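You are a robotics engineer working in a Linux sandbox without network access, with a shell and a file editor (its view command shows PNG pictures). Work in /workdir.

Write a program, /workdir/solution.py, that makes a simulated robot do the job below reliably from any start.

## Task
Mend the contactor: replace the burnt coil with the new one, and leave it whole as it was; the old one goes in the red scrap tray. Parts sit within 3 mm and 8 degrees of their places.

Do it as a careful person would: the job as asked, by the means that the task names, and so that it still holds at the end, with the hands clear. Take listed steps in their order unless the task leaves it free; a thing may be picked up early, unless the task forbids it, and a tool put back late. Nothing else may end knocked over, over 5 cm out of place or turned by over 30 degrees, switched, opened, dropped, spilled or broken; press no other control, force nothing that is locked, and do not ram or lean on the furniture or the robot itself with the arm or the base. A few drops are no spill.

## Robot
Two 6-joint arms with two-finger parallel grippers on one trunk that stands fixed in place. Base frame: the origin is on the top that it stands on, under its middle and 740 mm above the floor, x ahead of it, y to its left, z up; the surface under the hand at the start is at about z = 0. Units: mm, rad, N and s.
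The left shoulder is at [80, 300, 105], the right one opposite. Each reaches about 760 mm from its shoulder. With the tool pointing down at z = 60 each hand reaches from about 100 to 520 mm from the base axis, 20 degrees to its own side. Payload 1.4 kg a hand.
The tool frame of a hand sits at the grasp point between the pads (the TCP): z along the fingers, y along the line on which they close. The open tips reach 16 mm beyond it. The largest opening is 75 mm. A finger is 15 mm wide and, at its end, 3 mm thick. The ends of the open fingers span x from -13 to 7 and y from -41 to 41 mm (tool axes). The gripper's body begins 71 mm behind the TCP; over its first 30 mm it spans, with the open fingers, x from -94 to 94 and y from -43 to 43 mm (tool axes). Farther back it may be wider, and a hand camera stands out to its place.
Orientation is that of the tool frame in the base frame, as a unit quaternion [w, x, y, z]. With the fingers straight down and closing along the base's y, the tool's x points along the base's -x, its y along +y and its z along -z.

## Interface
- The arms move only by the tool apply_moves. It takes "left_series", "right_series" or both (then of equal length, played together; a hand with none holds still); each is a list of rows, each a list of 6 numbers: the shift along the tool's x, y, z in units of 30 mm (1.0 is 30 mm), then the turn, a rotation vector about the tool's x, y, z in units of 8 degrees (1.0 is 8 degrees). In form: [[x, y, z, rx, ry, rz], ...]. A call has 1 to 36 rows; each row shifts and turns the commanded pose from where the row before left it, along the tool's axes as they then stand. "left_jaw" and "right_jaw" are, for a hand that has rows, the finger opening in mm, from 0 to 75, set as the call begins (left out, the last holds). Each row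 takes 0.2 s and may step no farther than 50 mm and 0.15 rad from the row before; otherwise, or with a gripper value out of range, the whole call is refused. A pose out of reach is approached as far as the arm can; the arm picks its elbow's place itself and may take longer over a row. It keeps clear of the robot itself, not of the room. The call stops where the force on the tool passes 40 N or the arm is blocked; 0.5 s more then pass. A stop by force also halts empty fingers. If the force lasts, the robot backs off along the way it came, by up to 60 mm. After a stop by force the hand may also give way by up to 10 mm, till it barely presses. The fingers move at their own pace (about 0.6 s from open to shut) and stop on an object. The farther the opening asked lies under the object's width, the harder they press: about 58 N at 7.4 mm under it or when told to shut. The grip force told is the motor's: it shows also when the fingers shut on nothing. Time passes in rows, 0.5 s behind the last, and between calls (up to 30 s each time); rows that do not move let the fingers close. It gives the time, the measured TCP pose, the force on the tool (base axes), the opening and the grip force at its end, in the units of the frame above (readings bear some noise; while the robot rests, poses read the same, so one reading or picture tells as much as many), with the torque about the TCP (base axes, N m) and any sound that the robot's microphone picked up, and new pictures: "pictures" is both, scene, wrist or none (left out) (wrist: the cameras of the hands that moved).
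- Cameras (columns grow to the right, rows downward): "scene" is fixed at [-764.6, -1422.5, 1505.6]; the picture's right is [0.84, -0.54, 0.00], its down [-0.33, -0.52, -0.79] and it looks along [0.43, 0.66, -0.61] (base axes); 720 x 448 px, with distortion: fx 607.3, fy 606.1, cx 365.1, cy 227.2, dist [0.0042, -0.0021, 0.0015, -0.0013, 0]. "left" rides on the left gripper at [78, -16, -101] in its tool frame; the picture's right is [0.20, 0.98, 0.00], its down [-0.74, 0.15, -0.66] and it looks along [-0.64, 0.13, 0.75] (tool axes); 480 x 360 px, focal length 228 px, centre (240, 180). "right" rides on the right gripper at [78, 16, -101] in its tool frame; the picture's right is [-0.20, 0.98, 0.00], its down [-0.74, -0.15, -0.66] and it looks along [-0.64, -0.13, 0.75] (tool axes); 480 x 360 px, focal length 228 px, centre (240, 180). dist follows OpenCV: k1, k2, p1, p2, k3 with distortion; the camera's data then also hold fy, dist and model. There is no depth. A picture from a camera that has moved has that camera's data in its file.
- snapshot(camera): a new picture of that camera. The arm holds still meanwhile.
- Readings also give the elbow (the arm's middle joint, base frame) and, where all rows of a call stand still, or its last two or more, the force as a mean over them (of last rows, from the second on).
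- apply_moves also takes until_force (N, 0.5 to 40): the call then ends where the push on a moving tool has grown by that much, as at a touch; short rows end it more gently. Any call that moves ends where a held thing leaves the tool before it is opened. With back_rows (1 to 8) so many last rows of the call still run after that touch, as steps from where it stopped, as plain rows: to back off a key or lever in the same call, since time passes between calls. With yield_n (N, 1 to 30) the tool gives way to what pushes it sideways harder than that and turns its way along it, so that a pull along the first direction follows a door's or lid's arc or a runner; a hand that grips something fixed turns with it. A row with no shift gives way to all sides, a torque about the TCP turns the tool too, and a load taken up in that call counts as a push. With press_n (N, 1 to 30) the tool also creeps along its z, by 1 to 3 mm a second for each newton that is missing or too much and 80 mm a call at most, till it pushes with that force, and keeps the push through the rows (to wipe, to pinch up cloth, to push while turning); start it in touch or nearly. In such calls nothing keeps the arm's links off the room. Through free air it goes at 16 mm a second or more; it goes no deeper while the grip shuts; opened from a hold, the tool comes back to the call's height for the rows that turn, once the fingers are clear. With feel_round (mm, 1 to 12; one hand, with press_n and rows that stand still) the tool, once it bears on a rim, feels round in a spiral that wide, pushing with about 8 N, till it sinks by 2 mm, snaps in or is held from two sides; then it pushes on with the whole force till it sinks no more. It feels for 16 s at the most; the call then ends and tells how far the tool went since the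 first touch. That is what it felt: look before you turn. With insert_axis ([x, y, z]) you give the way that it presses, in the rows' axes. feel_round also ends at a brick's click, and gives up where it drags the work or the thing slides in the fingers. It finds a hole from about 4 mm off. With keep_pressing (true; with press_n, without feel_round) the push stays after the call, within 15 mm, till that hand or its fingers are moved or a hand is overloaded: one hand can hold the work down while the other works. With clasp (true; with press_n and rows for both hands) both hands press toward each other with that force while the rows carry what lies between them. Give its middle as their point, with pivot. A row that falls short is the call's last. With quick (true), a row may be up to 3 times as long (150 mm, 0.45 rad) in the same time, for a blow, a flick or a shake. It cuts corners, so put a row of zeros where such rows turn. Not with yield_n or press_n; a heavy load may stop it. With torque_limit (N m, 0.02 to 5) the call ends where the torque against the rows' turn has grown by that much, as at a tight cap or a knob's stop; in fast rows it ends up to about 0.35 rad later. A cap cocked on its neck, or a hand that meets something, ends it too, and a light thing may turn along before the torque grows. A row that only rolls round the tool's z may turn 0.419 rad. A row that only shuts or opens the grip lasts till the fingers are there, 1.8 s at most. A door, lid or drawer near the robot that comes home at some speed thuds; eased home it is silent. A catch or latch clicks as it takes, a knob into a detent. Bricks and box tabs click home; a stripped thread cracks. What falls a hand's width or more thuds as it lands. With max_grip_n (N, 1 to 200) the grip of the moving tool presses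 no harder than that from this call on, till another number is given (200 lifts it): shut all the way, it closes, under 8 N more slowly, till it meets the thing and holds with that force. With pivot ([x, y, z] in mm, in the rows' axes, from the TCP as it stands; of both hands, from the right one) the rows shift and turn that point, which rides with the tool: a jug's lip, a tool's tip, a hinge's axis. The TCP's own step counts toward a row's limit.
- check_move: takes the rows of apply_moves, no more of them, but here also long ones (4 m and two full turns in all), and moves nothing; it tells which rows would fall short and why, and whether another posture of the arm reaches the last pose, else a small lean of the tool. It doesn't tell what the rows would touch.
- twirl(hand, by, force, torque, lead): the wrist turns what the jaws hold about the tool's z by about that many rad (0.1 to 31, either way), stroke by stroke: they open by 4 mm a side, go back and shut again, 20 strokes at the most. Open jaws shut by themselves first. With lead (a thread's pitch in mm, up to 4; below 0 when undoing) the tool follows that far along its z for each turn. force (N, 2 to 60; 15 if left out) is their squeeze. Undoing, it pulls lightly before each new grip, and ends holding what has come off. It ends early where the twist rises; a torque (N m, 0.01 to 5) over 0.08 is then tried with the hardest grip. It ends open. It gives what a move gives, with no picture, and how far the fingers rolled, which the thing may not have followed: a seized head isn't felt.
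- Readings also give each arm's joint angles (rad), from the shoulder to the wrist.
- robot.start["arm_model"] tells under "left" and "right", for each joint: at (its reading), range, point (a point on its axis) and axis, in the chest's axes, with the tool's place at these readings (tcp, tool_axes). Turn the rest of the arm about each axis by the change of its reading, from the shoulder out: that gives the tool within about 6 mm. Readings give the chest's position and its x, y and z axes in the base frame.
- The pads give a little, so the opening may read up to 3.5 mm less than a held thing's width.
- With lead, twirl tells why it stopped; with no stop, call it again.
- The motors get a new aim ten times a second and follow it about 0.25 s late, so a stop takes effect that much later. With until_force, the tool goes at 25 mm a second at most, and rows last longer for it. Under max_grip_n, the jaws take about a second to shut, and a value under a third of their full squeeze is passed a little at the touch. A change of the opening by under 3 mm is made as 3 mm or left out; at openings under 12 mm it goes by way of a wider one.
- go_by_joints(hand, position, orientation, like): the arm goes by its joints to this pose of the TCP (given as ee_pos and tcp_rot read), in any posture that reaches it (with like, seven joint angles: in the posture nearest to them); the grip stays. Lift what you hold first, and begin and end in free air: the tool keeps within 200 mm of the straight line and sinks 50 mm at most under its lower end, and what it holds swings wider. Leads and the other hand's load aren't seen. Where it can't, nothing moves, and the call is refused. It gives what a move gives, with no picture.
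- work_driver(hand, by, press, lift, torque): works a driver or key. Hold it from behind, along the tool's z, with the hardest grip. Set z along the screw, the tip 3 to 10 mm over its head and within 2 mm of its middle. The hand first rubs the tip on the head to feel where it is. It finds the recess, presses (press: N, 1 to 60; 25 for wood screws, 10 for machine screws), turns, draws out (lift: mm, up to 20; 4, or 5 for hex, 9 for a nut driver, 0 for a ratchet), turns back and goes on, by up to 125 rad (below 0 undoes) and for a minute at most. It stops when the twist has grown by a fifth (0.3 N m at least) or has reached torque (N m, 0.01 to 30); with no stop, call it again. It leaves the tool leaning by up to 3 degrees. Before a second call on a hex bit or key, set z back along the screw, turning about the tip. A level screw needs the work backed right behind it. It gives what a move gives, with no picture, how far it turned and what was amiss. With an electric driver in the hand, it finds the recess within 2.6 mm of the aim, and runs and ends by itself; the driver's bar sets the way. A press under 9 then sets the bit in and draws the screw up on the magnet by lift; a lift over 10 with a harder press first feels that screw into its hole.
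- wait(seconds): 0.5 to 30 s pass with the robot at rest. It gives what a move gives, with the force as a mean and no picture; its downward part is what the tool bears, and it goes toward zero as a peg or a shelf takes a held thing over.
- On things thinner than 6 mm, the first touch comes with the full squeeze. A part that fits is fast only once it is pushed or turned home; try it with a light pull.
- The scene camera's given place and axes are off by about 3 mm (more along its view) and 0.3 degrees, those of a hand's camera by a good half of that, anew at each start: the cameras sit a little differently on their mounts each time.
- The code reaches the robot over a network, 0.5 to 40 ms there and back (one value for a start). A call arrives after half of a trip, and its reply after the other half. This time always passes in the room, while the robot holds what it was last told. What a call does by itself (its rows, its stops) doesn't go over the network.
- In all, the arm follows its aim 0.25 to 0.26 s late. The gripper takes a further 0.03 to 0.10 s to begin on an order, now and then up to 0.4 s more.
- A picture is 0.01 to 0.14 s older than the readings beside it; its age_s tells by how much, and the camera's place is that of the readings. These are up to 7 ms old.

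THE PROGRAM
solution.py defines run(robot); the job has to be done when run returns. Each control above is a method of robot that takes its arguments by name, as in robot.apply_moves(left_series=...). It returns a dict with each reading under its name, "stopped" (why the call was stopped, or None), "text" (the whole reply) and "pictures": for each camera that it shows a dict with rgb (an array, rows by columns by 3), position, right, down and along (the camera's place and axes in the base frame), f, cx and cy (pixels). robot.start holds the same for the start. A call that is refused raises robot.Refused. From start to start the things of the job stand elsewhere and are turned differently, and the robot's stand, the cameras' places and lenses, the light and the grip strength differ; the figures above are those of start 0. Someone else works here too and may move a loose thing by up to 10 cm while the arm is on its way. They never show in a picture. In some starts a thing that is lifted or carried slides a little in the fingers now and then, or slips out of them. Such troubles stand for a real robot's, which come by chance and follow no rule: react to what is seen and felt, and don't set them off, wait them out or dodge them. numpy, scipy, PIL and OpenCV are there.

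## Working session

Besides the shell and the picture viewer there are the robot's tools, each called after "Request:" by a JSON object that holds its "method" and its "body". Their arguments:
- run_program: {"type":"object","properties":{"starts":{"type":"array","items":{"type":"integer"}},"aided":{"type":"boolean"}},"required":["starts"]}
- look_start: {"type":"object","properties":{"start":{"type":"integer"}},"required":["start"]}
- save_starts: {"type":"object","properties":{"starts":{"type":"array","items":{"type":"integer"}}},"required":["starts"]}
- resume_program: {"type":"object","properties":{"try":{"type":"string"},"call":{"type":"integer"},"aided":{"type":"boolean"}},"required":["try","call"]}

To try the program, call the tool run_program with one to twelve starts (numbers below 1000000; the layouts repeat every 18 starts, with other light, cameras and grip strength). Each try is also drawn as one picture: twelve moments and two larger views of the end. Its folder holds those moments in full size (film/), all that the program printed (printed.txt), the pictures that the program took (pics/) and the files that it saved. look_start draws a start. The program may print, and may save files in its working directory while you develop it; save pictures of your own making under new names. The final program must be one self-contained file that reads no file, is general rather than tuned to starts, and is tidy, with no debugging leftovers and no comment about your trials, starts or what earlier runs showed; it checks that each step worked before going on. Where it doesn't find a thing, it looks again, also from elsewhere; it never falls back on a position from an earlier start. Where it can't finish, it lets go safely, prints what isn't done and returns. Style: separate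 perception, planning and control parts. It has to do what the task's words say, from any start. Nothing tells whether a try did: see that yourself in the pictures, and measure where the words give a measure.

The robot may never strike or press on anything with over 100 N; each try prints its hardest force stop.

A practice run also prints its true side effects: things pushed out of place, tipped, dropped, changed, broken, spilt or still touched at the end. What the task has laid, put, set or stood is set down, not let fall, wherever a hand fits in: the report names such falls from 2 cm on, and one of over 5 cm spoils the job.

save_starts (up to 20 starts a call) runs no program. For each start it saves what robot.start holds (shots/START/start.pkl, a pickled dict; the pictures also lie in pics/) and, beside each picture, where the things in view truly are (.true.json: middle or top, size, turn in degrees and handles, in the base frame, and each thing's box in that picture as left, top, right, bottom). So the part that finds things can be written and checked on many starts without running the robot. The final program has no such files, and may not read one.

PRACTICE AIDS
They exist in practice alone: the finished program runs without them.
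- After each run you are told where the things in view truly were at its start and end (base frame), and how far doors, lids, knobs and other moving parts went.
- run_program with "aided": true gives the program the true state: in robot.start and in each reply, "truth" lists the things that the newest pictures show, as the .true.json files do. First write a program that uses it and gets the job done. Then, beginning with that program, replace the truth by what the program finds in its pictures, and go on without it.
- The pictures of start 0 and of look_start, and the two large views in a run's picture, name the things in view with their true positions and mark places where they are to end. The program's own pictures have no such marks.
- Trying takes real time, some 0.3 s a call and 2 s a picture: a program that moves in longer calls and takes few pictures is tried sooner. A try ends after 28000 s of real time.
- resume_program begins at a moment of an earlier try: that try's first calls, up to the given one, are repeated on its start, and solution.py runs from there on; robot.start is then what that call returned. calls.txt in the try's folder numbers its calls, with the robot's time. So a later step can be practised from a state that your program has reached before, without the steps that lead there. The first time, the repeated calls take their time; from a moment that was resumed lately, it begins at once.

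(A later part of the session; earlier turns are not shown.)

```bash
cd /workdir; cat src/3_planning.py
```

```text
# =============================================================================
# Planning
# =============================================================================

# pose: that of the tool in the part's frame; width: that of the part between the fingers.
Grip = namedtuple('Grip', 'cost pose width')
# target: the pose in which the part is to be left; place: what it is then in or on.
Plan = namedtuple('Plan', 'cost hand grip target place')


def ranked(options):
    """The possible ones of some grips or plans, cheapest first."""
    return sorted((option for option in options if option.cost < np.inf), key=lambda o: o.cost)


# ---- keeping clear

def gaps(points, bodies, exact=False):
    """For each point, a lower bound on its distance from the nearest of some bodies."""
    points = np.asarray(points, np.float32)
    least = np.full(points.shape[:-1], np.inf, np.float32)
    for body in bodies:
        local = apply(inv(body.pose).astype(np.float32), points.reshape(-1, 3)).T
        for planes in body.shape.planes if exact else body.shape.bulk:
            gap = (planes[:, :3] @ local + planes[:, 3:]).max(0) - body.slack
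            least = np.minimum(least, gap.reshape(least.shape))
    return least


@lru_cache
def hand_outline(opening, fine=False):
    """Balls (x, y, z, radius in the tool frame) that outline a hand."""
    points = [np.unique(gripper_shape(opening).corners, axis=0),
              lattice((-90, -46, -64), (8, 46, -64), 12 if fine else 33)]
    if fine:
        z, far, *faces = np.transpose(FINGER[::-1])
        points.append([(x, side * (opening / 2 + np.interp(level, z, y)), level)
                       for level, y, side in product(range(16, -60, -4), faces, (-1, 1))
                       for x in np.linspace(np.interp(level, z, far), 7, 6)])
    balls = [(80, 0, -105, 30), (40, 0, -112, 20), (-44, 0, -120, 42), (-44, 0, -170, 45)]
    return np.r_[np.pad(np.vstack(points), ((0, 0), (0, 1))), balls]


def clearance(arm, joints, outline, bodies):
    """How far the hand and the forearm stay from some bodies, and from the bench."""
    tool, points, _ = arm.chain(joints)
    share = np.linspace(0, 1, 5)[:, None]
    forearm = points[..., 2:3, :] * (1 - share) + points[..., 3:4, :] * share
    centres = np.concatenate([apply(tool, outline[:, :3]), forearm], -2)
    radii = np.r_[outline[:, 3], [45] * 5]
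    return (gaps(centres, bodies) - radii).min(-1), (centres[..., 2] - radii).min(-1)


def between(knots, count):
    """Evenly spaced postures on the straight pieces between knots (the second last axis)."""
    share = np.arange(1, count + 1)[:, None] / count
    pieces = knots[..., :-1, None, :] * (1 - share) + knots[..., 1:, None, :] * share
    return np.concatenate([knots[..., :1, :], pieces.reshape(knots.shape[:-2] + (-1, 6))], -2)


def detours(arm, start, goal):
    """Pairs of postures to pass through: over the straight way, at various heights."""
    line = between(np.array([start, goal]), 4)
    tools = arm.tool(line)
    low, high = sorted(tools[[0, -1], 2, 3])
    levels = np.array([low + 25, high, high + 20, high + 50])
    joints, room = arm.solve(np.array([[raised(tool, level - tool[2, 3]) for level in levels]
                                       for tool in tools]))
    stops = [(i, joints[i, j]) for i, j in np.argwhere(room > .02)]
    return np.array([line[[1, 3]]] + [(a, b) for (i, a), (j, b) in product(stops, stops) if i < j])


def route(arm, start, goal, outline, bodies, cruise, laden):
    """A path of postures that keeps clear of some bodies, and at a cruising height over the bench.

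    A load is carried no higher than need be."""
    def rate(vias):
        ends = np.ones((len(vias), 1, 1))
        paths = between(np.concatenate([ends * start, vias, ends * goal], 1), 12)
        clear, height = clearance(arm, paths, outline, bodies)
        steps = (np.linalg.norm(np.diff(arm.tool(paths)[..., :3, 3], axis=1), axis=2)
                 + 60 * np.linalg.norm(np.diff(paths, axis=1), axis=2))
        toll = (1 + (np.maximum(0, 32 - clear) / 9) ** 2 + (np.maximum(0, cruise - height) / 12) ** 2
                + laden * height / 60)
        costs = (steps * np.maximum(toll[:, 1:], toll[:, :-1])).sum(1)
        best = costs.argmin()
        return vias[best], paths[best], np.minimum(clear, height)[best], np.cumsum(np.r_[0, steps[best]])

    vias, random = detours(arm, start, goal), np.random.default_rng(0)
    for spread in (.3, .25, .2, .15, .1, .07, .05, .03):
        best, path, clear, way = rate(vias)
        if (clear >= np.minimum(24, np.minimum(clear[0] + way / 5, clear[-1] + (way[-1] - way) / 5)) - 2).all():
            break
        shaken = best + spread * random.normal(size=(60, 2, 6)) * (1, 1, 1, 1, .5, 1)
        vias = np.r_[best[None], shaken.clip(*(arm.limits + (.06, -.06)).T)]
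    if clear.min() < min(6, clear[0] - 4, clear[-1] - 4):
        raise Trouble('there is no clear way for the arm')
    return path


# ---- grips

def jaw_gap(width):
    """The opening with which the fingers go round something of that width."""
    return int(min(75, width + 18))


# For each axis of a part, the turn that makes fingers which close along y close along that axis.
ACROSS = {'x': rot([0, 0, np.pi / 2]), 'y': np.eye(3), 'z': rot([np.pi / 2, 0, 0])}


def usual_grips(name, for_contactor):
    """Grips from above on an upright part. A coil on the bench may be held either way."""
    part = PARTS[name]
    faces = part.faces[:2 if 'coil' in name and not for_contactor else 1]
    best = 5 if name == 'cover' else 15   # the tilt from which the camera sees past the part
    return [Grip(abs(tilt - best) / 12, pose(ACROSS[axis], (0, 0, part.grip))
                 @ pointing_down(0, *np.radians([way, tilt])), width)
            for (axis, width, _), way, tilt in product(faces, (0, 180), range(0, 41, 5))]


@lru_cache
def pinches(name):
    """Grips on a part from all round and of all depths. The more of the pads bears, the better."""
    shape, grips = SHAPES[name], []
    part, pad = [Body(shape, slack=0)], lattice((-28, 0, -13), (7, 0, 16), 2)
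    pad = pad[pad[:, 0] > np.interp(pad[:, 2], *np.transpose(FINGER[::-1])[:2])]
    tries = np.array([pointing_down(0, *np.radians([way, tilt])) @ upright(-2, 0, depth - 16)
                      for way, tilt, depth in product((0, 180), range(0, 360, 6), range(-18, 19, 3))])
    for axis, width, middle in PARTS[name].faces:
        tools, outline = pose(ACROSS[axis], middle) @ tries, hand_outline(jaw_gap(width - 12), True)
        areas = np.min([4 * (gaps(apply(tools, pad + (0, y, 0)), part, True) < 0).sum(1)
                        for y in (1 - width / 2, width / 2 - 1)], 0)
        clear = (gaps(apply(tools, outline[:, :3]), part, True) - outline[:, 3]).min(1)
        levers = np.linalg.norm(apply(inv(tools), shape.mass_centre[None])[:, 0] - (2, 0, 8), axis=1)
        grips += [Grip(2 + (400 + 10 * lever) / area + 10 / (80 - width), tool, width)
                  for tool, area, lever, free in zip(tools, areas, levers, clear > 2)
                  if free and area > 45]
    return grips


def cramp(name, grip, frame, bodies=()):
    """What it costs if the hand slants much, or has little room on its way down to a part at a pose."""
    tool, outline = frame @ grip.pose, hand_outline(jaw_gap(grip.width), True)
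    tilt = np.pi - slant(tool)
    if tilt > 1:
        return np.inf
    points, foot = apply(tool, outline[:, :3]), SHAPES[name].levels(frame)[0]
    clear = (points[:, 2] - outline[:, 3]).min() - foot * (foot < 6)
    if bodies and clear > 2:
        way = [points, *(apply(backed(tool, back), outline[:, :3]) for back in (6, 14, 25))]
        clear = min(clear, (gaps(way, bodies, True) - outline[:, 3]).min() + 1)
    return 2 * tilt ** 2 + 15 / clear if clear > 2 else np.inf


def leaned(name, stance, grip):
    """A stance, or a pose that drops gently into it, if that spares the hand much slant."""
    shape, tool = SHAPES[name], stance @ grip.pose
    axis, excess = -np.sign(tool[2, 0]) * tool[:3, 1], np.pi - slant(tool) - .55
    if not .15 < excess < 1.1 or abs(axis[2]) > .2:
        return stance
    return shape.resting(rot(min(excess, .6 * shape.tipping(stance, axis)) * axis) @ stance[:3, :3])


def leaving(name, grip, stance):
    """What it costs to leave a part in a stance from a grip."""
    frame = leaned(name, stance, grip)
    return cramp(name, grip, frame) + 3 * np.linalg.norm(frame[2, :3] - stance[2, :3])


@lru_cache
def righting_grips(name):
    """For each stance of a part, grips that bring it nearer to upright, with all the cost to come."""
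    grips, stances = pinches(name), SHAPES[name].stances
    taking = np.array([[6 + grip.cost + cramp(name, grip, stance, [Body(SHAPES[name], stance)])
                        for grip in grips] for stance in stances])
    leave = np.array([[leaving(name, grip, stance) for grip in grips] for stance in stances])
    ahead = np.r_[0, [np.inf] * (len(stances) - 1)]
    for _ in range(4):
        totals = taking + (leave + ahead[:, None]).min(0)
        ahead[1:] = totals[1:].min(1)
    return [ranked(grip._replace(cost=cost) for grip, cost in zip(grips, row)) for row in totals]


def settled(name, frame, level):
    """The pose that a part drops into when it is let go, touching a level surface at that height."""
    shape = SHAPES[name]
    up = max((stance[2, :3] for stance in shape.stances), key=lambda up: up @ frame[2, :3])
    turn = Rotation.align_vectors((0, 0, 1), frame[:3, :3] @ up)[0].as_rotvec()
    corners = apply(frame, shape.corners)
    rest = twisted(frame, np.r_[turn, 0, 0, 0], corners[corners[:, 2].argmin()])
    return raised(rest, level - shape.levels(rest)[0])


def distinct(plans, count):
    """For each hand, the first few of some plans whose grips differ in more than depth."""
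    kinds = {}
    for plan in plans:
        turn = tuple((3 * plan.grip.pose[:3, :3]).round().ravel())
        kinds.setdefault(plan.hand, {}).setdefault(turn, plan)
    return [plan for kind in kinds.values() for plan in list(kind.values())[:count]]


def open_height(name, frame, tool):
    """How far over a tool pose its open fingers are well clear of a part."""
    return SHAPES[name].levels(frame)[1] - tool[2, 3] + 42


def likeliest_seat(misses):
    """How far off its seeming place a seat most likely is, given the offsets that missed it.

    The pictures tell least about x, as the camera looks that way."""
    offsets = grid(.5, 12)

    def catches(tries):
        return .8 * np.exp(-((np.reshape(tries, (-1, 1, 3)) - offsets)[..., :2] / 1.15) ** 4).prod(2)

    odds = bell(offsets, 0, (1, .6, 1)) + .3 * bell(offsets, 0, (3.5, 1.2, 1))
    return offsets[(catches(offsets) @ (odds * (1 - catches(misses)).prod(0))).argmax()]


class Planner:
    """Chooses hands, grips, places and ways."""

    def __init__(self, world, hands):
        self.world, self.hands = world, hands
        self.random = np.random.default_rng(0)
        self.whim = 0   # by how much costs are shaken, so that what has failed is not repeated
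        self.refused = {side: [] for side in hands}   # tool poses that a hand cannot be taken to

    def _shaken(self, cost):
        return cost + self.whim * self.random.random()

    def obstacles(self, hand, *but, resting=False):
        """What a hand has to keep clear of; the other arm is where it is, or at rest."""
        bodies = self.world.bodies(*but) + [Body(MAST, slack=6), Body(FEET, slack=5)]
        for other in self.hands.values():
            if other is not hand:
                bodies += other.bodies(35, self.rest(other) if resting else None)
        return bodies

    # ---- postures and ways

    @staticmethod
    def rest(hand):
        """The posture in which an arm is out of the way."""
        position = hand.arm.foot + (150, 105 * HANDS[hand.side], 185)
        return hand.arm.solve(pointing_down(position, 0, .35))[0]

    @staticmethod
    def lookout(hand, inward):
        """The posture from which a hand's camera looks over the bench, turned inward."""
        side = HANDS[hand.side]
        position = hand.arm.foot + (170 * np.cos(inward / 4), -side * 170 * np.sin(inward / 4), 185)
        return hand.arm.solve(pointing_down(position, -side * inward, .3))[0]

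    def viewpoints(self, point):
        """Hands and postures from which a camera sees a point well: best first, no two alike."""
        found, chosen, point = [], [], np.array([*point[:2], 20])
        for hand in self.hands.values():
            bearing, bodies = np.arctan2(*(point - hand.arm.foot)[1::-1]), self.obstacles(hand, resting=True)
            for distance, pitch, swing in product((250, 310, 400, 520), (.2, .45, .7, .95), (-1, -.5, 0, .5, 1)):
                eye = point - distance * pointing_down(point, bearing + swing, pitch)[:3, 2]
                tool = pointing_down(eye, bearing + swing, pitch - .35) @ upright(*-hand.mount[:3, 3])
                joints, room = hand.arm.solve(tool)
                clear, height = clearance(hand.arm, joints, hand_outline(75), bodies)
                if room > .05 and clear > 20 and height > 110:
                    hidden = gaps(np.linspace(eye, point, 30)[:-4], self.world.bodies()).min() < 0
                    found.append((self._shaken(distance / 70 + pitch + 3 * hidden), hand, joints, eye))
        for _, hand, joints, eye in sorted(found, key=lambda item: item[0]):
            if all(np.linalg.norm(eye - other) > 130 for _, _, other in chosen):
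                chosen.append((hand, joints, eye))
        return [(hand, joints) for hand, joints, _ in chosen]

    def route(self, hand, goal, start=None):
        outline = hand_outline(round(hand.opening))
        if hand.load:
            load = apply(hand.load_pose, lattice(SHAPES[hand.load].low, SHAPES[hand.load].high, 35))
            outline = np.r_[outline, np.pad(load, ((0, 0), (0, 1)))]
        cruise = 130 if self.world.lost else 58
        return route(hand.arm, hand.joints if start is None else start, goal, outline,
                     self.obstacles(hand), cruise, bool(hand.load))

    def lift(self, name, frame, place):
        """How far a part at some pose has to rise to be clear of a place."""
        level = {'contactor': self.world.contactor(name).shape.high[2] + 15, 'scrap tray': 65}
        return max(30, level.get(place, 0) - SHAPES[name].levels(frame)[0])

    def escape(self, hand):
        """How far a laden hand has to rise for its load to be clear of what is under it."""
        name, frame = hand.load, hand.held_pose
        level = {'contactor': self.world.contactor().shape.high[2] + 15, 'scrap tray': 65}
        return level.get(self.world.place_of(name, frame), 30) - SHAPES[name].levels(frame)[0]

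    def hover(self, name, frame, grip, place):
        """How high over its grip on a part the hand comes and goes."""
        return max(self.lift(name, frame, place), open_height(name, frame, frame @ grip.pose))

    def dip(self, name, frame, grip, place):
        """The tool poses on the way down to a grip on a part, and up again."""
        height = self.hover(name, frame, grip, place)
        return [backed(frame @ grip.pose, back) for back in (height, 0, height)]

    def refuse(self, hand, tool):
        self.refused[hand.side].append(tool)

    # ---- grips and places

    def strain(self, hand, name, grips, frames, place):
        """For each grip and each pose of a part, how awkward it is there; inf where impossible."""
        tools = frames @ np.array([grip.pose for grip in grips])[:, None]
        height = min(self.hover(name, frames[0], grip, place) for grip in grips) + 8
        joints, room = hand.arm.solve(np.array([tools, raised(tools, height)]))
        cost, usable = np.full(tools.shape[:2], np.inf), room.min(0) > .03
        for refused in self.refused[hand.side]:
            usable &= np.abs((tools - refused) * (100, 100, 100, 1)).max((2, 3)) > 12
        if usable.any():
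            joints, room = joints[:, usable], room[:, usable].min(0)
            bodies = self.obstacles(hand, name, *{place} & {'contactor'}, resting=True)
            outline = hand_outline(jaw_gap(min(grip.width for grip in grips)))
            clear = clearance(hand.arm, joints, outline, bodies)[0].min(0)
            reach = np.linalg.norm(tools[usable, :2, 3] - hand.arm.foot[:2], axis=1)
            cost[usable] = np.where(clear > 2, (
                10 * np.maximum(0, .25 - room) + np.maximum(0, 30 - clear) ** 2 / 120
                + np.abs(joints[0, :, 5]) / 2 + np.abs(reach - 290) / 100
                + np.maximum(0, 210 - reach) / 20), np.inf)
        return cost

    def options(self, name, grips, frames, place):
        """The hands and grips that can serve one of some poses, as plans, best first."""
        plans = []
        for hand in self.hands.values() if grips else ():
            for grip, costs in zip(grips, self.strain(hand, name, grips, frames, place)):
                cost = self._shaken(grip.cost + costs.min())
                plans.append(Plan(cost, hand, grip, frames[costs.argmin()], place))
        return ranked(plans)

    def targets(self, name, place):
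        """The upright poses in which a part may be left at a place, and what each costs."""
        if place == 'bench':
            return self.spots(name)
        if place == 'contactor':
            frames = self.world.seat(name) @ turns((0, 180) if 'coil' in name else (0,))
            return frames, np.zeros(len(frames))
        frames = np.array([upright(x, 0, TRAY_FLOOR) @ turn
                           for x, turn in product((-22, 0, 22), turns(range(0, 360, 30)))])
        return self.world.pose(place) @ frames, np.abs(frames[:, 0, 3]) / 20

    def spots(self, name):
        """Free poses for a part on the bench round the contactor, and what each costs."""
        middle = self.world.calibration.contactor[:3, 3]
        places = middle + grid(30, 11)
        distance = np.linalg.norm(places - middle, axis=1)
        bodies = self.world.bodies(name) + [Body(MAST, slack=70), Body(FEET, slack=25)]
        free = gaps(places + (0, 0, 5), bodies, True) - np.hypot(*SHAPES[name].high[:2])
        cost = distance / 100 + np.maximum(0, 45 - free) / 15
        for other in set(self.world.loose) & set(PARTS) - {name}:
            apart = np.linalg.norm(places - self.world.loose[other][:3, 3], axis=1)
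            cost += np.maximum(0, (170 if other == 'new coil' else 120) - apart) / 10
        for point in self.world.shunned:
            cost += np.maximum(0, 110 - np.linalg.norm(places - point, axis=1)) / 5
        keep = np.flatnonzero((free > 5) & (distance < 330) & (places[:, 0] > 60))
        headings = turns(range(0, 360, 30))
        frames = [upright(*place) @ turn for place, turn in product(places[keep], headings)]
        return np.array(frames).reshape(-1, 4, 4), np.repeat(cost[keep], len(headings))

    def setdowns(self, name, pickups, stance, place='bench', onward=()):
        """Plans that follow some pickups by laying the part at a place in a stance.

        If onward plans are given, one of their grips has to be able to take it from there."""
        places, costs = self.targets(name, place)
        plans = []
        if onward and len(places):
            costs = costs + 5 + np.min([
                plan.cost + self.strain(plan.hand, name, [plan.grip], places @ stance, place)[0]
                for plan in distinct(onward, 3)], 0)
        places, costs = places[costs < np.inf], costs[costs < np.inf]
        for pickup in distinct(pickups, 8) if len(places) else ():
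            if sum(plan.hand is pickup.hand for plan in ranked(plans)) < 4:
                frames = places @ leaned(name, stance, pickup.grip)
                total = pickup.cost + costs + self.strain(pickup.hand, name, [pickup.grip], frames, place)[0]
                for _ in range(2):
                    target = frames[total.argmin()]
                    plans.append(pickup._replace(cost=total.min(), target=target, place=place))
                    total[np.linalg.norm(frames[:, :3, 3] - target[:3, 3], axis=1) < 70] = np.inf
        return ranked(plans)

    def deliveries(self, name, place):
        """Plans that take an upright part to a place, or on the bench to where that is easier."""
        source, plans, onward = self.world.place_of(name), [], ()
        pickups = self.options(name, usual_grips(name, source == 'contactor'),
                               self.world.pose(name)[None], source)
        if place != 'bench':
            (frames, costs), grips = self.targets(name, place), usual_grips(name, place == 'contactor')
            for pickup in pickups:
                if pickup.grip.width in [grip.width for grip in grips]:
                    total = costs + self.strain(pickup.hand, name, [pickup.grip], frames, place)[0]
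                    plans.append(pickup._replace(cost=pickup.cost + total.min(),
                                                 target=frames[total.argmin()], place=place))
            onward = self.options(name, grips, frames, place)[:1]
            if not onward or min([plan.cost for plan in plans], default=np.inf) < 13:
                return ranked(plans)
        return ranked(plans + self.setdowns(name, pickups, np.eye(4), onward=onward))

    def rightings(self, name, pickups, place):
        """Plans that follow some pickups by standing the part upright on the bench, or a step
        nearer to that. In the scrap tray it may lie any way up."""
        branches, plans = [], []
        for lying, (stance, grips) in enumerate(zip(SHAPES[name].stances, righting_grips(name))):
            usable = ranked(plan._replace(cost=plan.cost + leaving(name, plan.grip, stance))
                            for plan in pickups)
            if usable and (not lying or place == 'scrap tray'):
                branches.append((usable[0].cost, usable, stance, place, ()))
            elif usable and grips:
                onward = [Plan(grip.cost, hand, grip, None, place)
                          for grip, hand in product(grips, self.hands.values())]
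                branches.append((usable[0].cost + grips[0].cost, usable, stance, place, onward))
        for bound, *branch in sorted(branches, key=lambda branch: branch[0]):
            if not plans or bound < plans[0].cost:
                plans = ranked(plans + self.setdowns(name, *branch))
        return plans

    def transfers(self, name, place):
        """Plans for taking a part to the 'bench', 'scrap tray' or 'contactor', or toward it."""
        world, frame = self.world, self.world.pose(name)
        plans = self.deliveries(name, place) if world.over_seat(name) or not world.astray(name) else []
        if plans or name in world.seated:
            return plans
        near = [body for body in world.bodies(name) if gaps([frame[:3, 3]], [body])[0] < 160]
        near.append(Body(SHAPES[name], frame))
        grips = ranked(grip._replace(cost=grip.cost + cramp(name, grip, frame, near))
                       for grip in usual_grips(name, True) + pinches(name))
        pickups = self.options(name, grips, frame[None], world.place_of(name))
        return (place == 'scrap tray' and self.rightings(name, pickups, place)
                or self.rightings(name, pickups, 'bench'))

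    def unloadings(self, hand):
        """Plans for putting what a hand holds on the bench, or in the tray if it is scrap."""
        pickups = [Plan(0, hand, Grip(0, inv(hand.load_pose), hand.load_width), None, None)]
        scrap = hand.load == 'burnt coil' and 'scrap tray' in self.world.loose
        return [plan for place in ['scrap tray'] * scrap + ['bench']
                for plan in self.rightings(hand.load, pickups, place)[:6]]
```

```bash
cd /workdir; cat src/4_control.py
```

```text
# =============================================================================
# Control
# =============================================================================

class Hand:
    """One arm and its gripper. Postures and poses are true ones, not the motors' readings."""

    FRICTION = np.radians([.26, .5, .5, .4, .4, .38])   # how far a command has to lead its joint
    LANDING = np.radians(.12)                           # how far off a joint comes to rest
    WEIGHTS = np.array([45, 45, 45, 1, 1, .4])          # what counts in a pose's error

    def __init__(self, robot, side, calibration):
        self.robot, self.side, self.calibration = robot, side, calibration
        self.arm = Kinematics(robot.start, side)
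        self.heard = ''
        self._read(robot.start)
        self.mount = inv(self.arm.tool(self.reading)) @ reported_camera(robot.start['pictures'][side])
        self.command, self.friction, self.sag = self.reading.copy(), self.FRICTION.copy(), np.zeros(6)
        self.load, self.load_width = None, 0
        self.load_pose = self.gripped_at = None   # in the tool frame: now, and at its last firm hold

    def _read(self, reply):
        self.reading = np.array(reply[f'{self.side}_joint angles'])[JOINTS]
        self.opening = reply[f'{self.side}_grip_width']
        self.squeeze = reply[f'{self.side}_finger_force']
        self.force = np.array(reply[f'{self.side}_force'])
        self.heard += str(reply.get('heard') or '')

    @property
    def joints(self):
        return self.reading + self.calibration.joint_errors(self.side)

    @property
    def pose(self):
        return self.arm.tool(self.joints)

    @property
    def held_pose(self):
        return self.pose @ self.load_pose

    @property
    def slipped(self):
        """Whether the part that it took has left the fingers."""
        return self.load is not None and self.opening < self.load_width - 5

    def bodies(self, slack, joints=None):
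        """The arm, the gripper and what it holds, as they are or in another posture."""
        joints = self.joints if joints is None else joints
        tool = self.arm.tool(joints)
        bodies = [Body(self.arm.links(joints), slack=slack),
                  Body(gripper_shape(round(self.opening)), tool, slack)]
        if self.load is not None:
            bodies.append(Body(SHAPES[self.load], tool @ self.load_pose, slack + 1))
        return bodies

    # ---- talking to the robot

    def _rows(self, commands):
        tools = self.arm.tool(np.array([self.command, *commands]))
        steps = inv(tools[:-1]) @ tools[1:]
        return np.c_[steps[:, :3, 3] / 30, rotvec(steps[:, :3, :3]) / np.radians(8)].tolist()

    def _paced(self, commands, pace):
        """Commands respaced into rows of at most pace mm, which start and end gently."""
        commands = np.array([self.command, *commands])
        rows = np.array(self._rows(commands[1:]))
        effort = np.maximum(np.linalg.norm(rows[:, :3], axis=1) * 30 / pace,
                            np.linalg.norm(rows[:, 3:], axis=1) * 1.3)
        marks = np.r_[0, np.cumsum(effort + 1e-9)]
        count = int(marks[-1]) + 3
        speeds = np.minimum(1, np.minimum(np.arange(count), np.arange(count)[::-1]) / 3 + 1 / 3)
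        at = np.cumsum(speeds) / speeds.sum() * marks[-1]
        return np.transpose([np.interp(at, marks, joint) for joint in commands.T])

    def _send(self, commands, **options):
        """Play commands, row by row. Tells whether they ran to their end."""
        commands = np.array([*commands, commands[-1]])
        for first in range(0, len(commands), 36):
            batch, before = commands[first:first + 36], self.reading
            try:
                reply = self.robot.apply_moves(**{f'{self.side}_series': self._rows(batch)}, **options)
            except self.robot.Refused as refusal:
                raise Trouble(f'a move was refused: {refusal}') from refusal
            self._read(reply)
            self.calibration.loosen(self.side, np.abs(self.reading - before))
            short = 'out of reach' in reply['text']
            self.command = self.reading if reply['stopped'] or short else batch[-1]
            if self.slipped:
                raise Trouble(f'the {self.load} slipped out of the fingers')
            if short:
                raise Trouble(f'the {self.side} arm cannot go where it should')
            if reply['stopped']:
                return False
        return True

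    def can_follow(self, path):
        """Whether the robot finds nothing in the way of its arm along a path."""
        commands = path[np.linspace(0, len(path) - 1, min(len(path), 30)).astype(int)]
        rows = self._rows(commands - self.calibration.joint_errors(self.side))
        return 'would fall short' not in self.robot.check_move(**{f'{self.side}_series': rows})['text']

    # ---- moving through free air

    def follow(self, path, pace):
        """Follow a path, leading each joint by its friction. Tells whether nothing stopped it."""
        path = np.array([self.reading, *path - self.calibration.joint_errors(self.side)])
        leads = [np.zeros(6)]
        for step in np.diff(path, axis=0):
            leads.append(np.clip(leads[-1] + 5 * step / self.friction, -1, 1))
        commands = path[1:] + self.sag + leads[1:] * self.friction
        if not self._send(self._paced(commands, pace)):
            return False
        turned = np.abs(self.reading - path[0])
        error = (path[-1] - self.reading).clip(-.01, .01) * (np.abs(leads[-1]) > .95) * (turned > .003)
        self.sag = self.sag + error * np.where(turned.max() > .15, .55, .3)
        self.friction = np.clip(self.friction + .12 * error * leads[-1],
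                                .6 * self.FRICTION, 1.8 * self.FRICTION)
        return True

    def line(self, target):
        """The postures on the straight way to a tool pose."""
        start = self.pose
        twist = twist_between(start, target, start[:3, 3])
        count = int(np.linalg.norm(twist[3:]) / 2 + np.linalg.norm(twist[:3]) / .02) + 1
        path, room = self.arm.solve(np.array(
            [twisted(start, twist * i / count, start[:3, 3]) for i in range(1, count + 1)]))
        if room.min() < 0:
            raise Trouble(f'the {self.side} arm does not reach there')
        return path

    def error(self, target):
        """The weighted twist to a tool pose, about the held part's foot or the grasp point."""
        point = (self.pose if self.load is None else self.held_pose)[:3, 3]
        return twist_between(self.pose, target, point) * self.WEIGHTS, point

    def miss(self, target):
        return np.linalg.norm(self.error(target)[0])

    def nudge(self, target):
        """Make a small correction with few joints, as each one that moves lands a little off."""
        (error, point), (_, points, axes) = self.error(target), self.arm.chain(self.joints)
        effects = (np.c_[axes, np.cross(axes, point - points)] * self.WEIGHTS).T
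        choices = []
        for used in list(product((0, 1), repeat=6))[1:]:
            step = np.linalg.lstsq(effects * used, error, rcond=1e-6)[0]
            cost = np.sum((effects @ step - error) ** 2) + np.sum((self.LANDING * effects * used) ** 2)
            choices.append((cost, step))
        step = min(choices, key=lambda choice: choice[0])[1]
        step = np.sign(step) * np.maximum(np.abs(step), 1.3 * self.LANDING) * (np.abs(step) > 1e-4)
        self.follow(self.joints + step[None], 6)

    def go(self, target, tolerance=2., pace=14):
        """Go straight to a tool pose, and correct till the readings agree."""
        for _ in range(4):
            if self.miss(target) < tolerance:
                break
            if self.miss(target) < 4:
                self.nudge(target)
            elif not self.follow(self.line(target), pace):
                raise Trouble(f'the {self.side} hand met something')

    def rise(self, tool, height, stride=200):
        """Draw back from a tool pose as far toward a height as the arm can, stride by stride."""
        start = np.linalg.norm(self.pose[:3, 3] - tool[:3, 3])
        while height > start and self.arm.solve(backed(tool, height))[1] < .02:
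            height -= 5
        for back in np.linspace(start, height, int(np.ceil(max(0, height - start) / stride)) + 1)[1:]:
            self.go(backed(tool, back), 3 if stride < 50 else 6, 8 if stride < 50 else 14)

    # ---- moving in touch

    def push(self, *offset):
        """Shift the command, whether or not the hand follows. Gives how far the hand has sunk."""
        height = self.pose[2, 3]
        command, room = self.arm.solve(upright(*offset) @ self.arm.tool(self.command))
        if room < 0:
            raise Trouble(f'the {self.side} arm does not reach there')
        if not self._send(self._paced([command], 6)):
            raise Trouble(f'the {self.side} hand met something hard')
        return height - self.pose[2, 3]

    def push_straight(self, step):
        """Push or pull harder by a step up, giving way to what pushes the hand sideways."""
        self.push(*(self.force[:2] / 2).clip(-2, 2), step)

    def feel_down(self, target):
        """Go down to a tool pose, in steps too short for the soft arm to press hard on anything.

        Tells whether the way was free."""
        for _ in range(16):
            steps = max(1, int(np.ceil((self.pose[2, 3] - target[2, 3]) / 16)))
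            path, habits = np.array_split(self.line(target), steps)[0], (self.sag, self.friction)
            stopped = not self.follow(path, 5)
            lag = self.pose[2, 3] - self.arm.tool(path[-1])[2, 3]
            if stopped or lag > 4 and self.push(0, 0, -5) < 1.5:
                self.sag, self.friction = habits
                return False
            if steps == 1:
                return True
        return False

    def set_down(self, target):
        """Go down to a tool pose, and on till the hand stays behind its command.

        Tells whether it does: what it holds then rests on something."""
        if not self.feel_down(target):
            return True
        lag = 0
        for _ in range(8):
            lag += 4 - self.push(0, 0, -4)
            if lag >= 5:
                return True
        return False

    def relax(self):
        """Stop pushing, and stay there."""
        self._send(self._paced([self.reading + self.sag], 6))

    # ---- the fingers

    def set_jaw(self, opening):
        self._send([self.command] * 3, **{f'{self.side}_jaw': float(opening)})

    def grasp(self, name, frame, width):
        """Close on a part at a pose, which that centres and squares between the pads."""
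        self.set_jaw(width - 10)
        if abs(self.opening - width + 1) > 3.5 or self.squeeze < 8:
            raise Trouble(f'the fingers did not close on the {name}')
        held = inv(self.pose) @ frame
        across = held[:3, np.abs(held[1, :3]).argmax()]
        square = np.r_[np.cross(across * np.sign(across[1]), (0, 1, 0)), 0, -held[1, 3], 0]
        self.load, self.load_width = name, self.opening
        self.load_pose = self.gripped_at = twisted(held, square, np.array([0, held[1, 3], 0]))

    def release(self):
        """Open the fingers. Gives the pose in which the part was left."""
        self.relax()
        frame, self.load = self.held_pose, None
        self.set_jaw(jaw_gap(self.load_width + 1))
        return frame
```

```bash
cd /workdir; cat src/5_job.py
```

```text
# =============================================================================
# The job
# =============================================================================

class Job:
    """Takes the contactor apart and puts it together again, checking each step.

    What comes next is always worked out from where things are, so it can go on after a trouble."""

    MOST_STEPS, MOST_TROUBLES = 70, 16

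    def __init__(self, robot):
        self.robot, self.world = robot, World()
        self.hands = {side: Hand(robot, side, self.world.calibration) for side in HANDS}
        self.eyes = Eyes(robot, self.world, self.hands)
        self.planner = Planner(self.world, self.hands)
        self.handled = None     # the loose part that fingers are round, and may have pushed
        self.stuck = False      # whether the hands have stayed where a trouble stopped them
        self.unchecked = False  # whether a trouble may have shifted something in the contactor
        self.put_off = set()    # lost things that can wait till the contactor is whole

    # ---- getting about

    def travel(self, hand, goal):
        if np.abs(goal - hand.joints).max() > .04:
            if not hand.follow(self.planner.route(hand, goal), 16 if hand.load else 28):
                raise Trouble(f'the {hand.side} hand met something')

    def carry(self, hand, frame):
        """Bring the held part to a pose."""
        goal, room = hand.arm.solve(frame @ inv(hand.load_pose))
        if room < 0:
            raise Trouble(f'the {hand.side} arm does not reach there')
        self.travel(hand, goal)

    def park(self, but=None):
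        for hand in self.hands.values():
            if hand is not but:
                self.travel(hand, self.planner.rest(hand))

    def feasible(self, hand, *tools):
        """Whether the robot can take a hand through some tool poses, its other arm parked."""
        self.park(but=hand)
        goals, room = hand.arm.solve(np.array(tools))
        try:
            legs = [self.planner.route(hand, goal, start)[4::4] if np.abs(goal - start).max() > .5
                    else [goal] for start, goal in zip([hand.joints, *goals], goals)]
        except Trouble:
            return False
        return room.min() > 0 and hand.can_follow(np.vstack(legs))

    # ---- finding things

    def survey(self):
        """Find the leaflet, the contactor, the tray and the new coil."""
        eyes, world, pictures = self.eyes, self.world, self.robot.start['pictures']
        world.lost = {name: upright(200) for name in ('scrap tray', 'new coil')}

        def views():
            return [eyes.view(name, picture) for name, picture in pictures.items()]

        eyes.find_leaflet(views())
        for inward in (.9, .3, 1.3):
            for hand in self.hands.values():
                self.travel(hand, self.planner.lookout(hand, inward))
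            pictures = {name: eyes.picture(name) for name in pictures}
            if 'leaflet' not in world.loose:
                eyes.find_leaflet(views())
            if (world.contactor_found or eyes.find_contactor(views())) and 'leaflet' in world.loose:
                break
        if not world.contactor_found:
            raise Trouble('the contactor is nowhere to be seen', 6)
        corrected = views()
        eyes.find_leaflet(corrected)
        for name in list(world.lost):
            eyes.find_standing(name, corrected, world.calibration.contactor[:3, 3], 420, least=1.5)

    def look_round(self, point, skip):
        """Views of a point: that of the scene camera, and those of a hand from two places."""
        views = []
        for hand, joints in self.planner.viewpoints(point)[skip:skip + 6]:
            if len(views) < 2 and self.feasible(hand, hand.arm.tool(joints)):
                self.travel(hand, joints)
                views.append(self.eyes.view(hand.side))
        return [self.eyes.view('scene'), *views[::-1]]

    def hunt(self, name):
        """Look for a lost thing: round where it was last, then all over the bench."""
        last = self.world.lost[name][:3, 3]
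        points = [np.array([x, y, 0]) for x, y in product((90, 330), (-380, -130, 130, 380))]
        points.sort(key=lambda point: np.linalg.norm(point - last))
        for point, skip in [(last, 0), (last, 2), *((point, 0) for point in points)]:
            views = self.look_round(point, skip)
            if 'scrap tray' in self.world.loose:
                tray = self.world.pose('scrap tray')[:3, 3]
                self.eyes.find_standing('scrap tray', views, tray, 130, least=4.5)
            find = self.eyes.find_fallen if name in self.world.tumbled else self.eyes.find_standing
            if find(name, views, point, 220):
                return
        self.put_off |= {name} & {'burnt coil'}
        raise Trouble(f'the {name} is nowhere to be seen', 6)

    def look_at(self, hand, name, view=None):
        """See where a thing is now. Tells by how much that is off where it was taken to be."""
        before, view = self.world.pose(name), view or self.eyes.view(hand.side)
        if name in self.world.seated and not view.anchored:
            raise Trouble('the contactor does not show where it should')
        if not (self.eyes.sits if name in self.world.seated else self.eyes.find_again)(name, view):
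            self.world.lose(name, before)
            raise Trouble(f'the {name} does not show where it should')
        if name == 'cover' and self.world.seated == MENDED and not self.eyes.stem_shows(view):
            self.world.lose('contact carrier', self.world.seat('contact carrier'))
            raise Trouble('the contact carrier does not show in the cover')
        twist = twist_between(before, self.world.pose(name), before[:3, 3])
        return np.linalg.norm(twist * (60, 60, 60, 1, 1, 1))

    # ---- taking a part

    def choose(self, name, place):
        """The best plan for a part that the robot can follow, and the tool pose that it begins at."""
        frame, source = self.world.pose(name), self.world.place_of(name)
        for _ in range(12):
            plans = self.planner.transfers(name, place)
            if not plans:
                break
            _, hand, grip, target, goal = plans[0]
            there, back = (self.planner.dip(name, at, grip, where)
                           for at, where in ((frame, source), (target, goal)))
            if self.feasible(hand, *there, *back):
                return plans[0], there[0]
            if np.abs(hand.joints - self.planner.rest(hand)).max() < .2:
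                self.planner.refuse(hand, back[1] if self.feasible(hand, *there) else there[1])
            self.park()
        raise Trouble(f'no hand can take the {name} to the {place}')

    def approach(self, name, place):
        """Bring the best hand, open, over a part, wherever that is by then. Gives the plan."""
        for _ in range(5):
            plan, start = self.choose(name, place)
            hand, astray = plan.hand, self.world.astray(name)
            if abs(hand.opening - jaw_gap(plan.grip.width)) > 3:
                hand.set_jaw(jaw_gap(plan.grip.width))
            self.travel(hand, hand.arm.solve(start)[0])
            if self.look_at(hand, name) < (9 if astray else 20) and self.world.astray(name) == astray:
                grip = self.world.pose(name) @ plan.grip.pose
                if self.feasible(hand, grip):
                    return plan
                self.planner.refuse(hand, grip)
        raise Trouble(f'the {name} does not stay in one place')

    def take(self, name, place):
        """Pick a part up, ready for its way to a place. Gives the plan."""
        plan = self.approach(name, place)
        hand, source = plan.hand, self.world.place_of(name)

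        def tool(back=0):
            return backed(self.world.pose(name) @ plan.grip.pose, back)

        clear = open_height(name, self.world.pose(name), tool())
        hand.go(tool(min(clear, hand.pose[2, 3] - tool()[2, 3])), 3)
        self.handled = name if name in self.world.loose else None
        for back in (clear - 18, 0) if self.world.astray(name) else (0,):
            if not hand.feel_down(tool(back)):
                raise Trouble(f'the fingers met something on their way round the {name}')
            view = self.eyes.view(hand.side)
            if self.handled and not self.eyes.refine(name, view):
                raise Trouble(f'the {name} does not show between the fingers')
            hand.go(tool(back), 1.6)
        frame, start = self.world.pose(name), tool()
        lift = self.planner.lift(name, frame, source)
        hand.grasp(name, frame, plan.grip.width)
        if name == 'cover' and source == 'contactor':
            self.unsnap(hand)
        self.handled = None
        self.world.forget(name)
        self.eyes.witnesses.pop(name, None)
        hand.rise(start, lift, 200 if source == 'bench' else 25)
        self.eyes.measure_held(hand, self.eyes.view(hand.side))
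        hand.rise(hand.pose, self.planner.escape(hand))
        return plan

    def unsnap(self, hand):
        """Pull the cover up, harder and harder, till its catches let go."""
        height, hand.heard = hand.pose[2, 3], ''
        for _ in range(18):
            hand.push_straight(4)
            if 'pop' in hand.heard or hand.pose[2, 3] > height + 10:
                return
            if hand.force[2] < -34:
                break
        hand.release()
        raise Trouble('the cover does not come off')

    # ---- putting a part down

    def put_down(self, hand, target, place):
        """Set the held part down on the bench or in the tray, and see that it stands there."""
        name, lift = hand.load, self.planner.lift(hand.load, target, place)
        self.carry(hand, raised(target, lift))
        view = self.eyes.view(hand.side)
        seen = self.eyes.measure_held(hand, view)
        if place == 'bench':
            self.check_spot(view, name, target)
        else:
            target = self.check_tray(hand, view) @ target
        tool = target @ inv(hand.load_pose)
        hand.go(raised(tool, min(lift, max(20, hand.pose[2, 3] - tool[2, 3]))), 4)
        if not hand.set_down(raised(tool, 3)) or hand.pose[2, 3] > tool[2, 3] + (10 if seen else 28):
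            self.world.shunned.append(target[:3, 3])
            raise Trouble(f'the {name} did not come to rest on the {place}')
        self.world.put(name, settled(name, hand.release(), SHAPES[name].levels(target)[0]))
        self.handled = name
        hand.rise(hand.pose, max(lift, open_height(name, target, hand.pose)))
        self.look_at(hand, name)
        self.handled = None

    def check_spot(self, view, name, target):
        """See that nothing has been moved to where a part is to be set down."""
        if len(self.world.shunned) < 4 and not self.eyes.bare(view, name, target):
            self.world.shunned.append(target[:3, 3])
            views = [view, self.eyes.view('scene')]
            for other, frame in list(self.world.loose.items()):
                if other != 'leaflet' and not self.world.astray(other):
                    self.eyes.find_standing(other, views, frame[:3, 3], 130, least=3.9)
            raise Trouble(f'the place for the {name} is not free')

    def check_tray(self, hand, view):
        """See that the tray is about where it was. Gives the shift to where it shows now."""
        before = self.world.pose('scrap tray')
        self.look_at(hand, 'scrap tray', view)
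        now = self.world.pose('scrap tray')
        if np.linalg.norm((now - before)[:2, 3]) > 25 or abs(now[:3, 0] @ before[:3, 0]) < .96:
            raise Trouble('the scrap tray has been moved')
        return upright(*(now - before)[:3, 3])

    def line_up(self, hand, aim, height, tolerance):
        """Bring the held part over a pose in its seat's frame, by what the camera shows of both."""
        for _ in range(7):
            view = self.eyes.view(hand.side)
            if not self.eyes.measure_held(hand, view):
                raise Trouble(f'the {hand.load} does not show in the fingers')
            if not view.anchored and tolerance < 2:
                raise Trouble(f'the seat of the {hand.load} does not show')
            level = np.clip(self.offset(hand)[2], height - 1.5, height + 3)
            goal = raised(self.world.seat(hand.load) @ aim, level) @ inv(hand.load_pose)
            if hand.miss(goal) < tolerance:
                return
            if hand.miss(goal) < 4:
                hand.nudge(goal)
            else:
                hand.go(goal, 3)
            tolerance *= 1.1

    def offset(self, hand):
        """Where the held part is in its seat's frame."""
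        return (inv(self.world.seat(hand.load)) @ hand.held_pose)[:3, 3]

    def sink(self, hand, aim, height):
        """Lower the held part to a height over its seat, or into it. Tells whether it got there."""
        tool = raised(self.world.seat(hand.load) @ aim, max(height, 2)) @ inv(hand.load_pose)
        if not height:
            hand.set_down(tool)
        elif hand.feel_down(tool):
            return True
        self.eyes.measure_held(hand, self.eyes.view(hand.side))
        if self.offset(hand)[2] > height + 3.8:
            return False
        return bool(height) or hand.load != 'cover' or self.snap(hand)

    def peek(self, hand, height):
        """Look at the contactor from beside it, before the held part comes to hide it."""
        near = np.copysign(80, self.offset(hand)[1])
        for side in (near, -near):
            frame = self.world.seat(hand.load) @ upright(0, side, height)
            if self.feasible(hand, frame @ inv(hand.load_pose)):
                self.carry(hand, frame)
                self.eyes.measure_held(hand, self.eyes.view(hand.side))
                return

    def fit_in(self, hand, target):
        """Seat the held part in the contactor, and see that it sits there.

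        Where it hangs on a rim, it is lifted and tried again a little to one side."""
        name, gates, misses = hand.load, PARTS[hand.load].gates, []
        turn = upright(yaw=np.pi * ((inv(self.world.seat(name)) @ target)[0, 0] < 0))
        if name == 'cover':
            self.peek(hand, gates[0] + 3)
        self.carry(hand, raised(self.world.seat(name) @ turn, gates[0] + 3))
        hand.heard = ''
        for gate, below in zip(gates, (*gates[1:], 0)):
            while True:
                aim = upright(*likeliest_seat(misses)) @ turn
                self.line_up(hand, aim, gate, 2.5 if gate == gates[0] else .9)
                if self.sink(hand, aim, below):
                    break
                misses.append(self.offset(hand))
                if len(misses) == 14:
                    raise Trouble(f'the {name} does not go into its seat')
                hand.relax()
                hand.go(raised(hand.pose, max(3, gate + 1 - misses[-1][2])), 2.5, 8)
        frame = hand.release()
        self.world.seated += (name,)
        self.world.tumbled.discard(name)
        hand.rise(hand.pose, open_height(name, frame, hand.pose))
        self.look_at(hand, name)

    def snap(self, hand):
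        """Press the cover down, harder and harder. Tells whether its catches took."""
        for _ in range(18):
            taken = 'snap' in hand.heard or 'click' in hand.heard
            hand.push_straight(-4)
            if taken or np.linalg.norm(hand.force) > 31:
                break
        return 'snap' in hand.heard or 'click' in hand.heard

    def bring(self, name, place):
        plan = self.take(name, place)
        if plan.place == 'contactor':
            self.fit_in(plan.hand, plan.target)
        else:
            self.put_down(plan.hand, plan.target, plan.place)

    # ---- after a trouble

    def back_off(self, hand):
        """Take stock of what a hand holds, and draw it up out of whatever it is in."""
        if hand.slipped:
            self.world.lose(hand.load, hand.held_pose)
            hand.load = None
        hand.relax()
        if hand.load:
            self.world.forget(hand.load)
            hand.rise(hand.pose, self.planner.escape(hand), 25)
        else:
            if hand.squeeze > 5:
                hand.set_jaw(jaw_gap(hand.opening))
            hand.rise(hand.pose, 160 - hand.pose[2, 3])

    def unload(self, hand):
        """Put down what a hand holds, to take it afresh from there."""
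        self.eyes.measure_held(hand, self.eyes.view(hand.side))
        for plan in self.planner.unloadings(hand):
            tool = plan.target @ plan.grip.pose
            lift = self.planner.lift(hand.load, plan.target, plan.place)
            if self.feasible(hand, raised(tool, lift), tool):
                return self.put_down(hand, plan.target, plan.place)
        raise Trouble(f'there is no place for the {hand.load}')

    def recover(self):
        if self.handled in self.world.loose:
            self.world.lose(self.handled, self.world.loose[self.handled])
        self.handled = None
        for hand in self.hands.values():
            self.back_off(hand)
        self.stuck = False

    # ---- the whole

    def steps_left(self):
        """The parts that still have to be brought somewhere, in order, each with its place."""
        seated = self.world.seated
        right = sum(seated[:count] == MENDED[:count] for count in range(1, len(MENDED) + 1))
        steps = [(name, 'bench') for name in seated[right:][::-1] if name != 'burnt coil']
        scrap = [('burnt coil', 'scrap tray')] * (not self.world.in_tray('burnt coil'))
        fill = [(name, 'contactor') for name in MENDED[right:]]
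        return steps + (fill + scrap if 'burnt coil' in self.world.lost else scrap + fill)

    def advance(self):
        """Do what comes next. Tells whether anything was left to do."""
        world = self.world
        laden = [hand for hand in self.hands.values() if hand.load]
        missed = [name for name in world.lost if name not in self.put_off or world.seated == MENDED]
        strays = [name for name in world.loose if world.astray(name)
                  and not (name == 'burnt coil' and world.in_tray(name))]
        if self.stuck:
            self.recover()
        elif not world.contactor_found:
            self.survey()
        elif laden:
            self.unload(laden[0])
        elif missed:
            self.hunt(missed[0])
        elif strays:
            top = max(strays, key=lambda name: SHAPES[name].levels(world.pose(name))[0])
            self.bring(top, 'scrap tray' if top == 'burnt coil' else 'bench')
        elif self.unchecked and 'new coil' in world.seated:
            self.approach(world.seated[-1], 'bench')
            self.unchecked = False
        elif self.steps_left():
            self.unchecked = False
            self.bring(*self.steps_left()[0])
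        else:
            self.park()
            return False
        return True

    def work(self):
        """Do the job. Tells whether it is done."""
        troubles = 0
        for _ in range(self.MOST_STEPS):
            try:
                if not self.advance():
                    return True
            except Trouble as trouble:
                print(f'Trouble: {trouble}.')
                troubles += trouble.weight
                self.stuck = self.unchecked = True
                self.planner.whim = min(troubles - 1, 4)
                if troubles >= self.MOST_TROUBLES:
                    break
        return False

    def let_go(self):
        """Leave off: set down what is held, at worst right where it is, and take the hands away."""
        with suppress(Trouble):
            self.recover()
        for hand in self.hands.values():
            with suppress(Trouble):
                if hand.load:
                    self.unload(hand)
            with suppress(Trouble):
                if hand.load:
                    hand.set_down(raised(hand.pose, -SHAPES[hand.load].levels(hand.held_pose)[0]))
                    hand.release()
            with suppress(Trouble):
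                self.back_off(hand)
                self.travel(hand, self.planner.rest(hand))


def run(robot):
    job = Job(robot)
    if job.work():
        print('Done: the new coil is in, the contactor is whole, the burnt coil is in the scrap tray.')
    else:
        job.let_go()
        print('Not done:', '; '.join(f'{name} to the {place}' for name, place in job.steps_left()))
```

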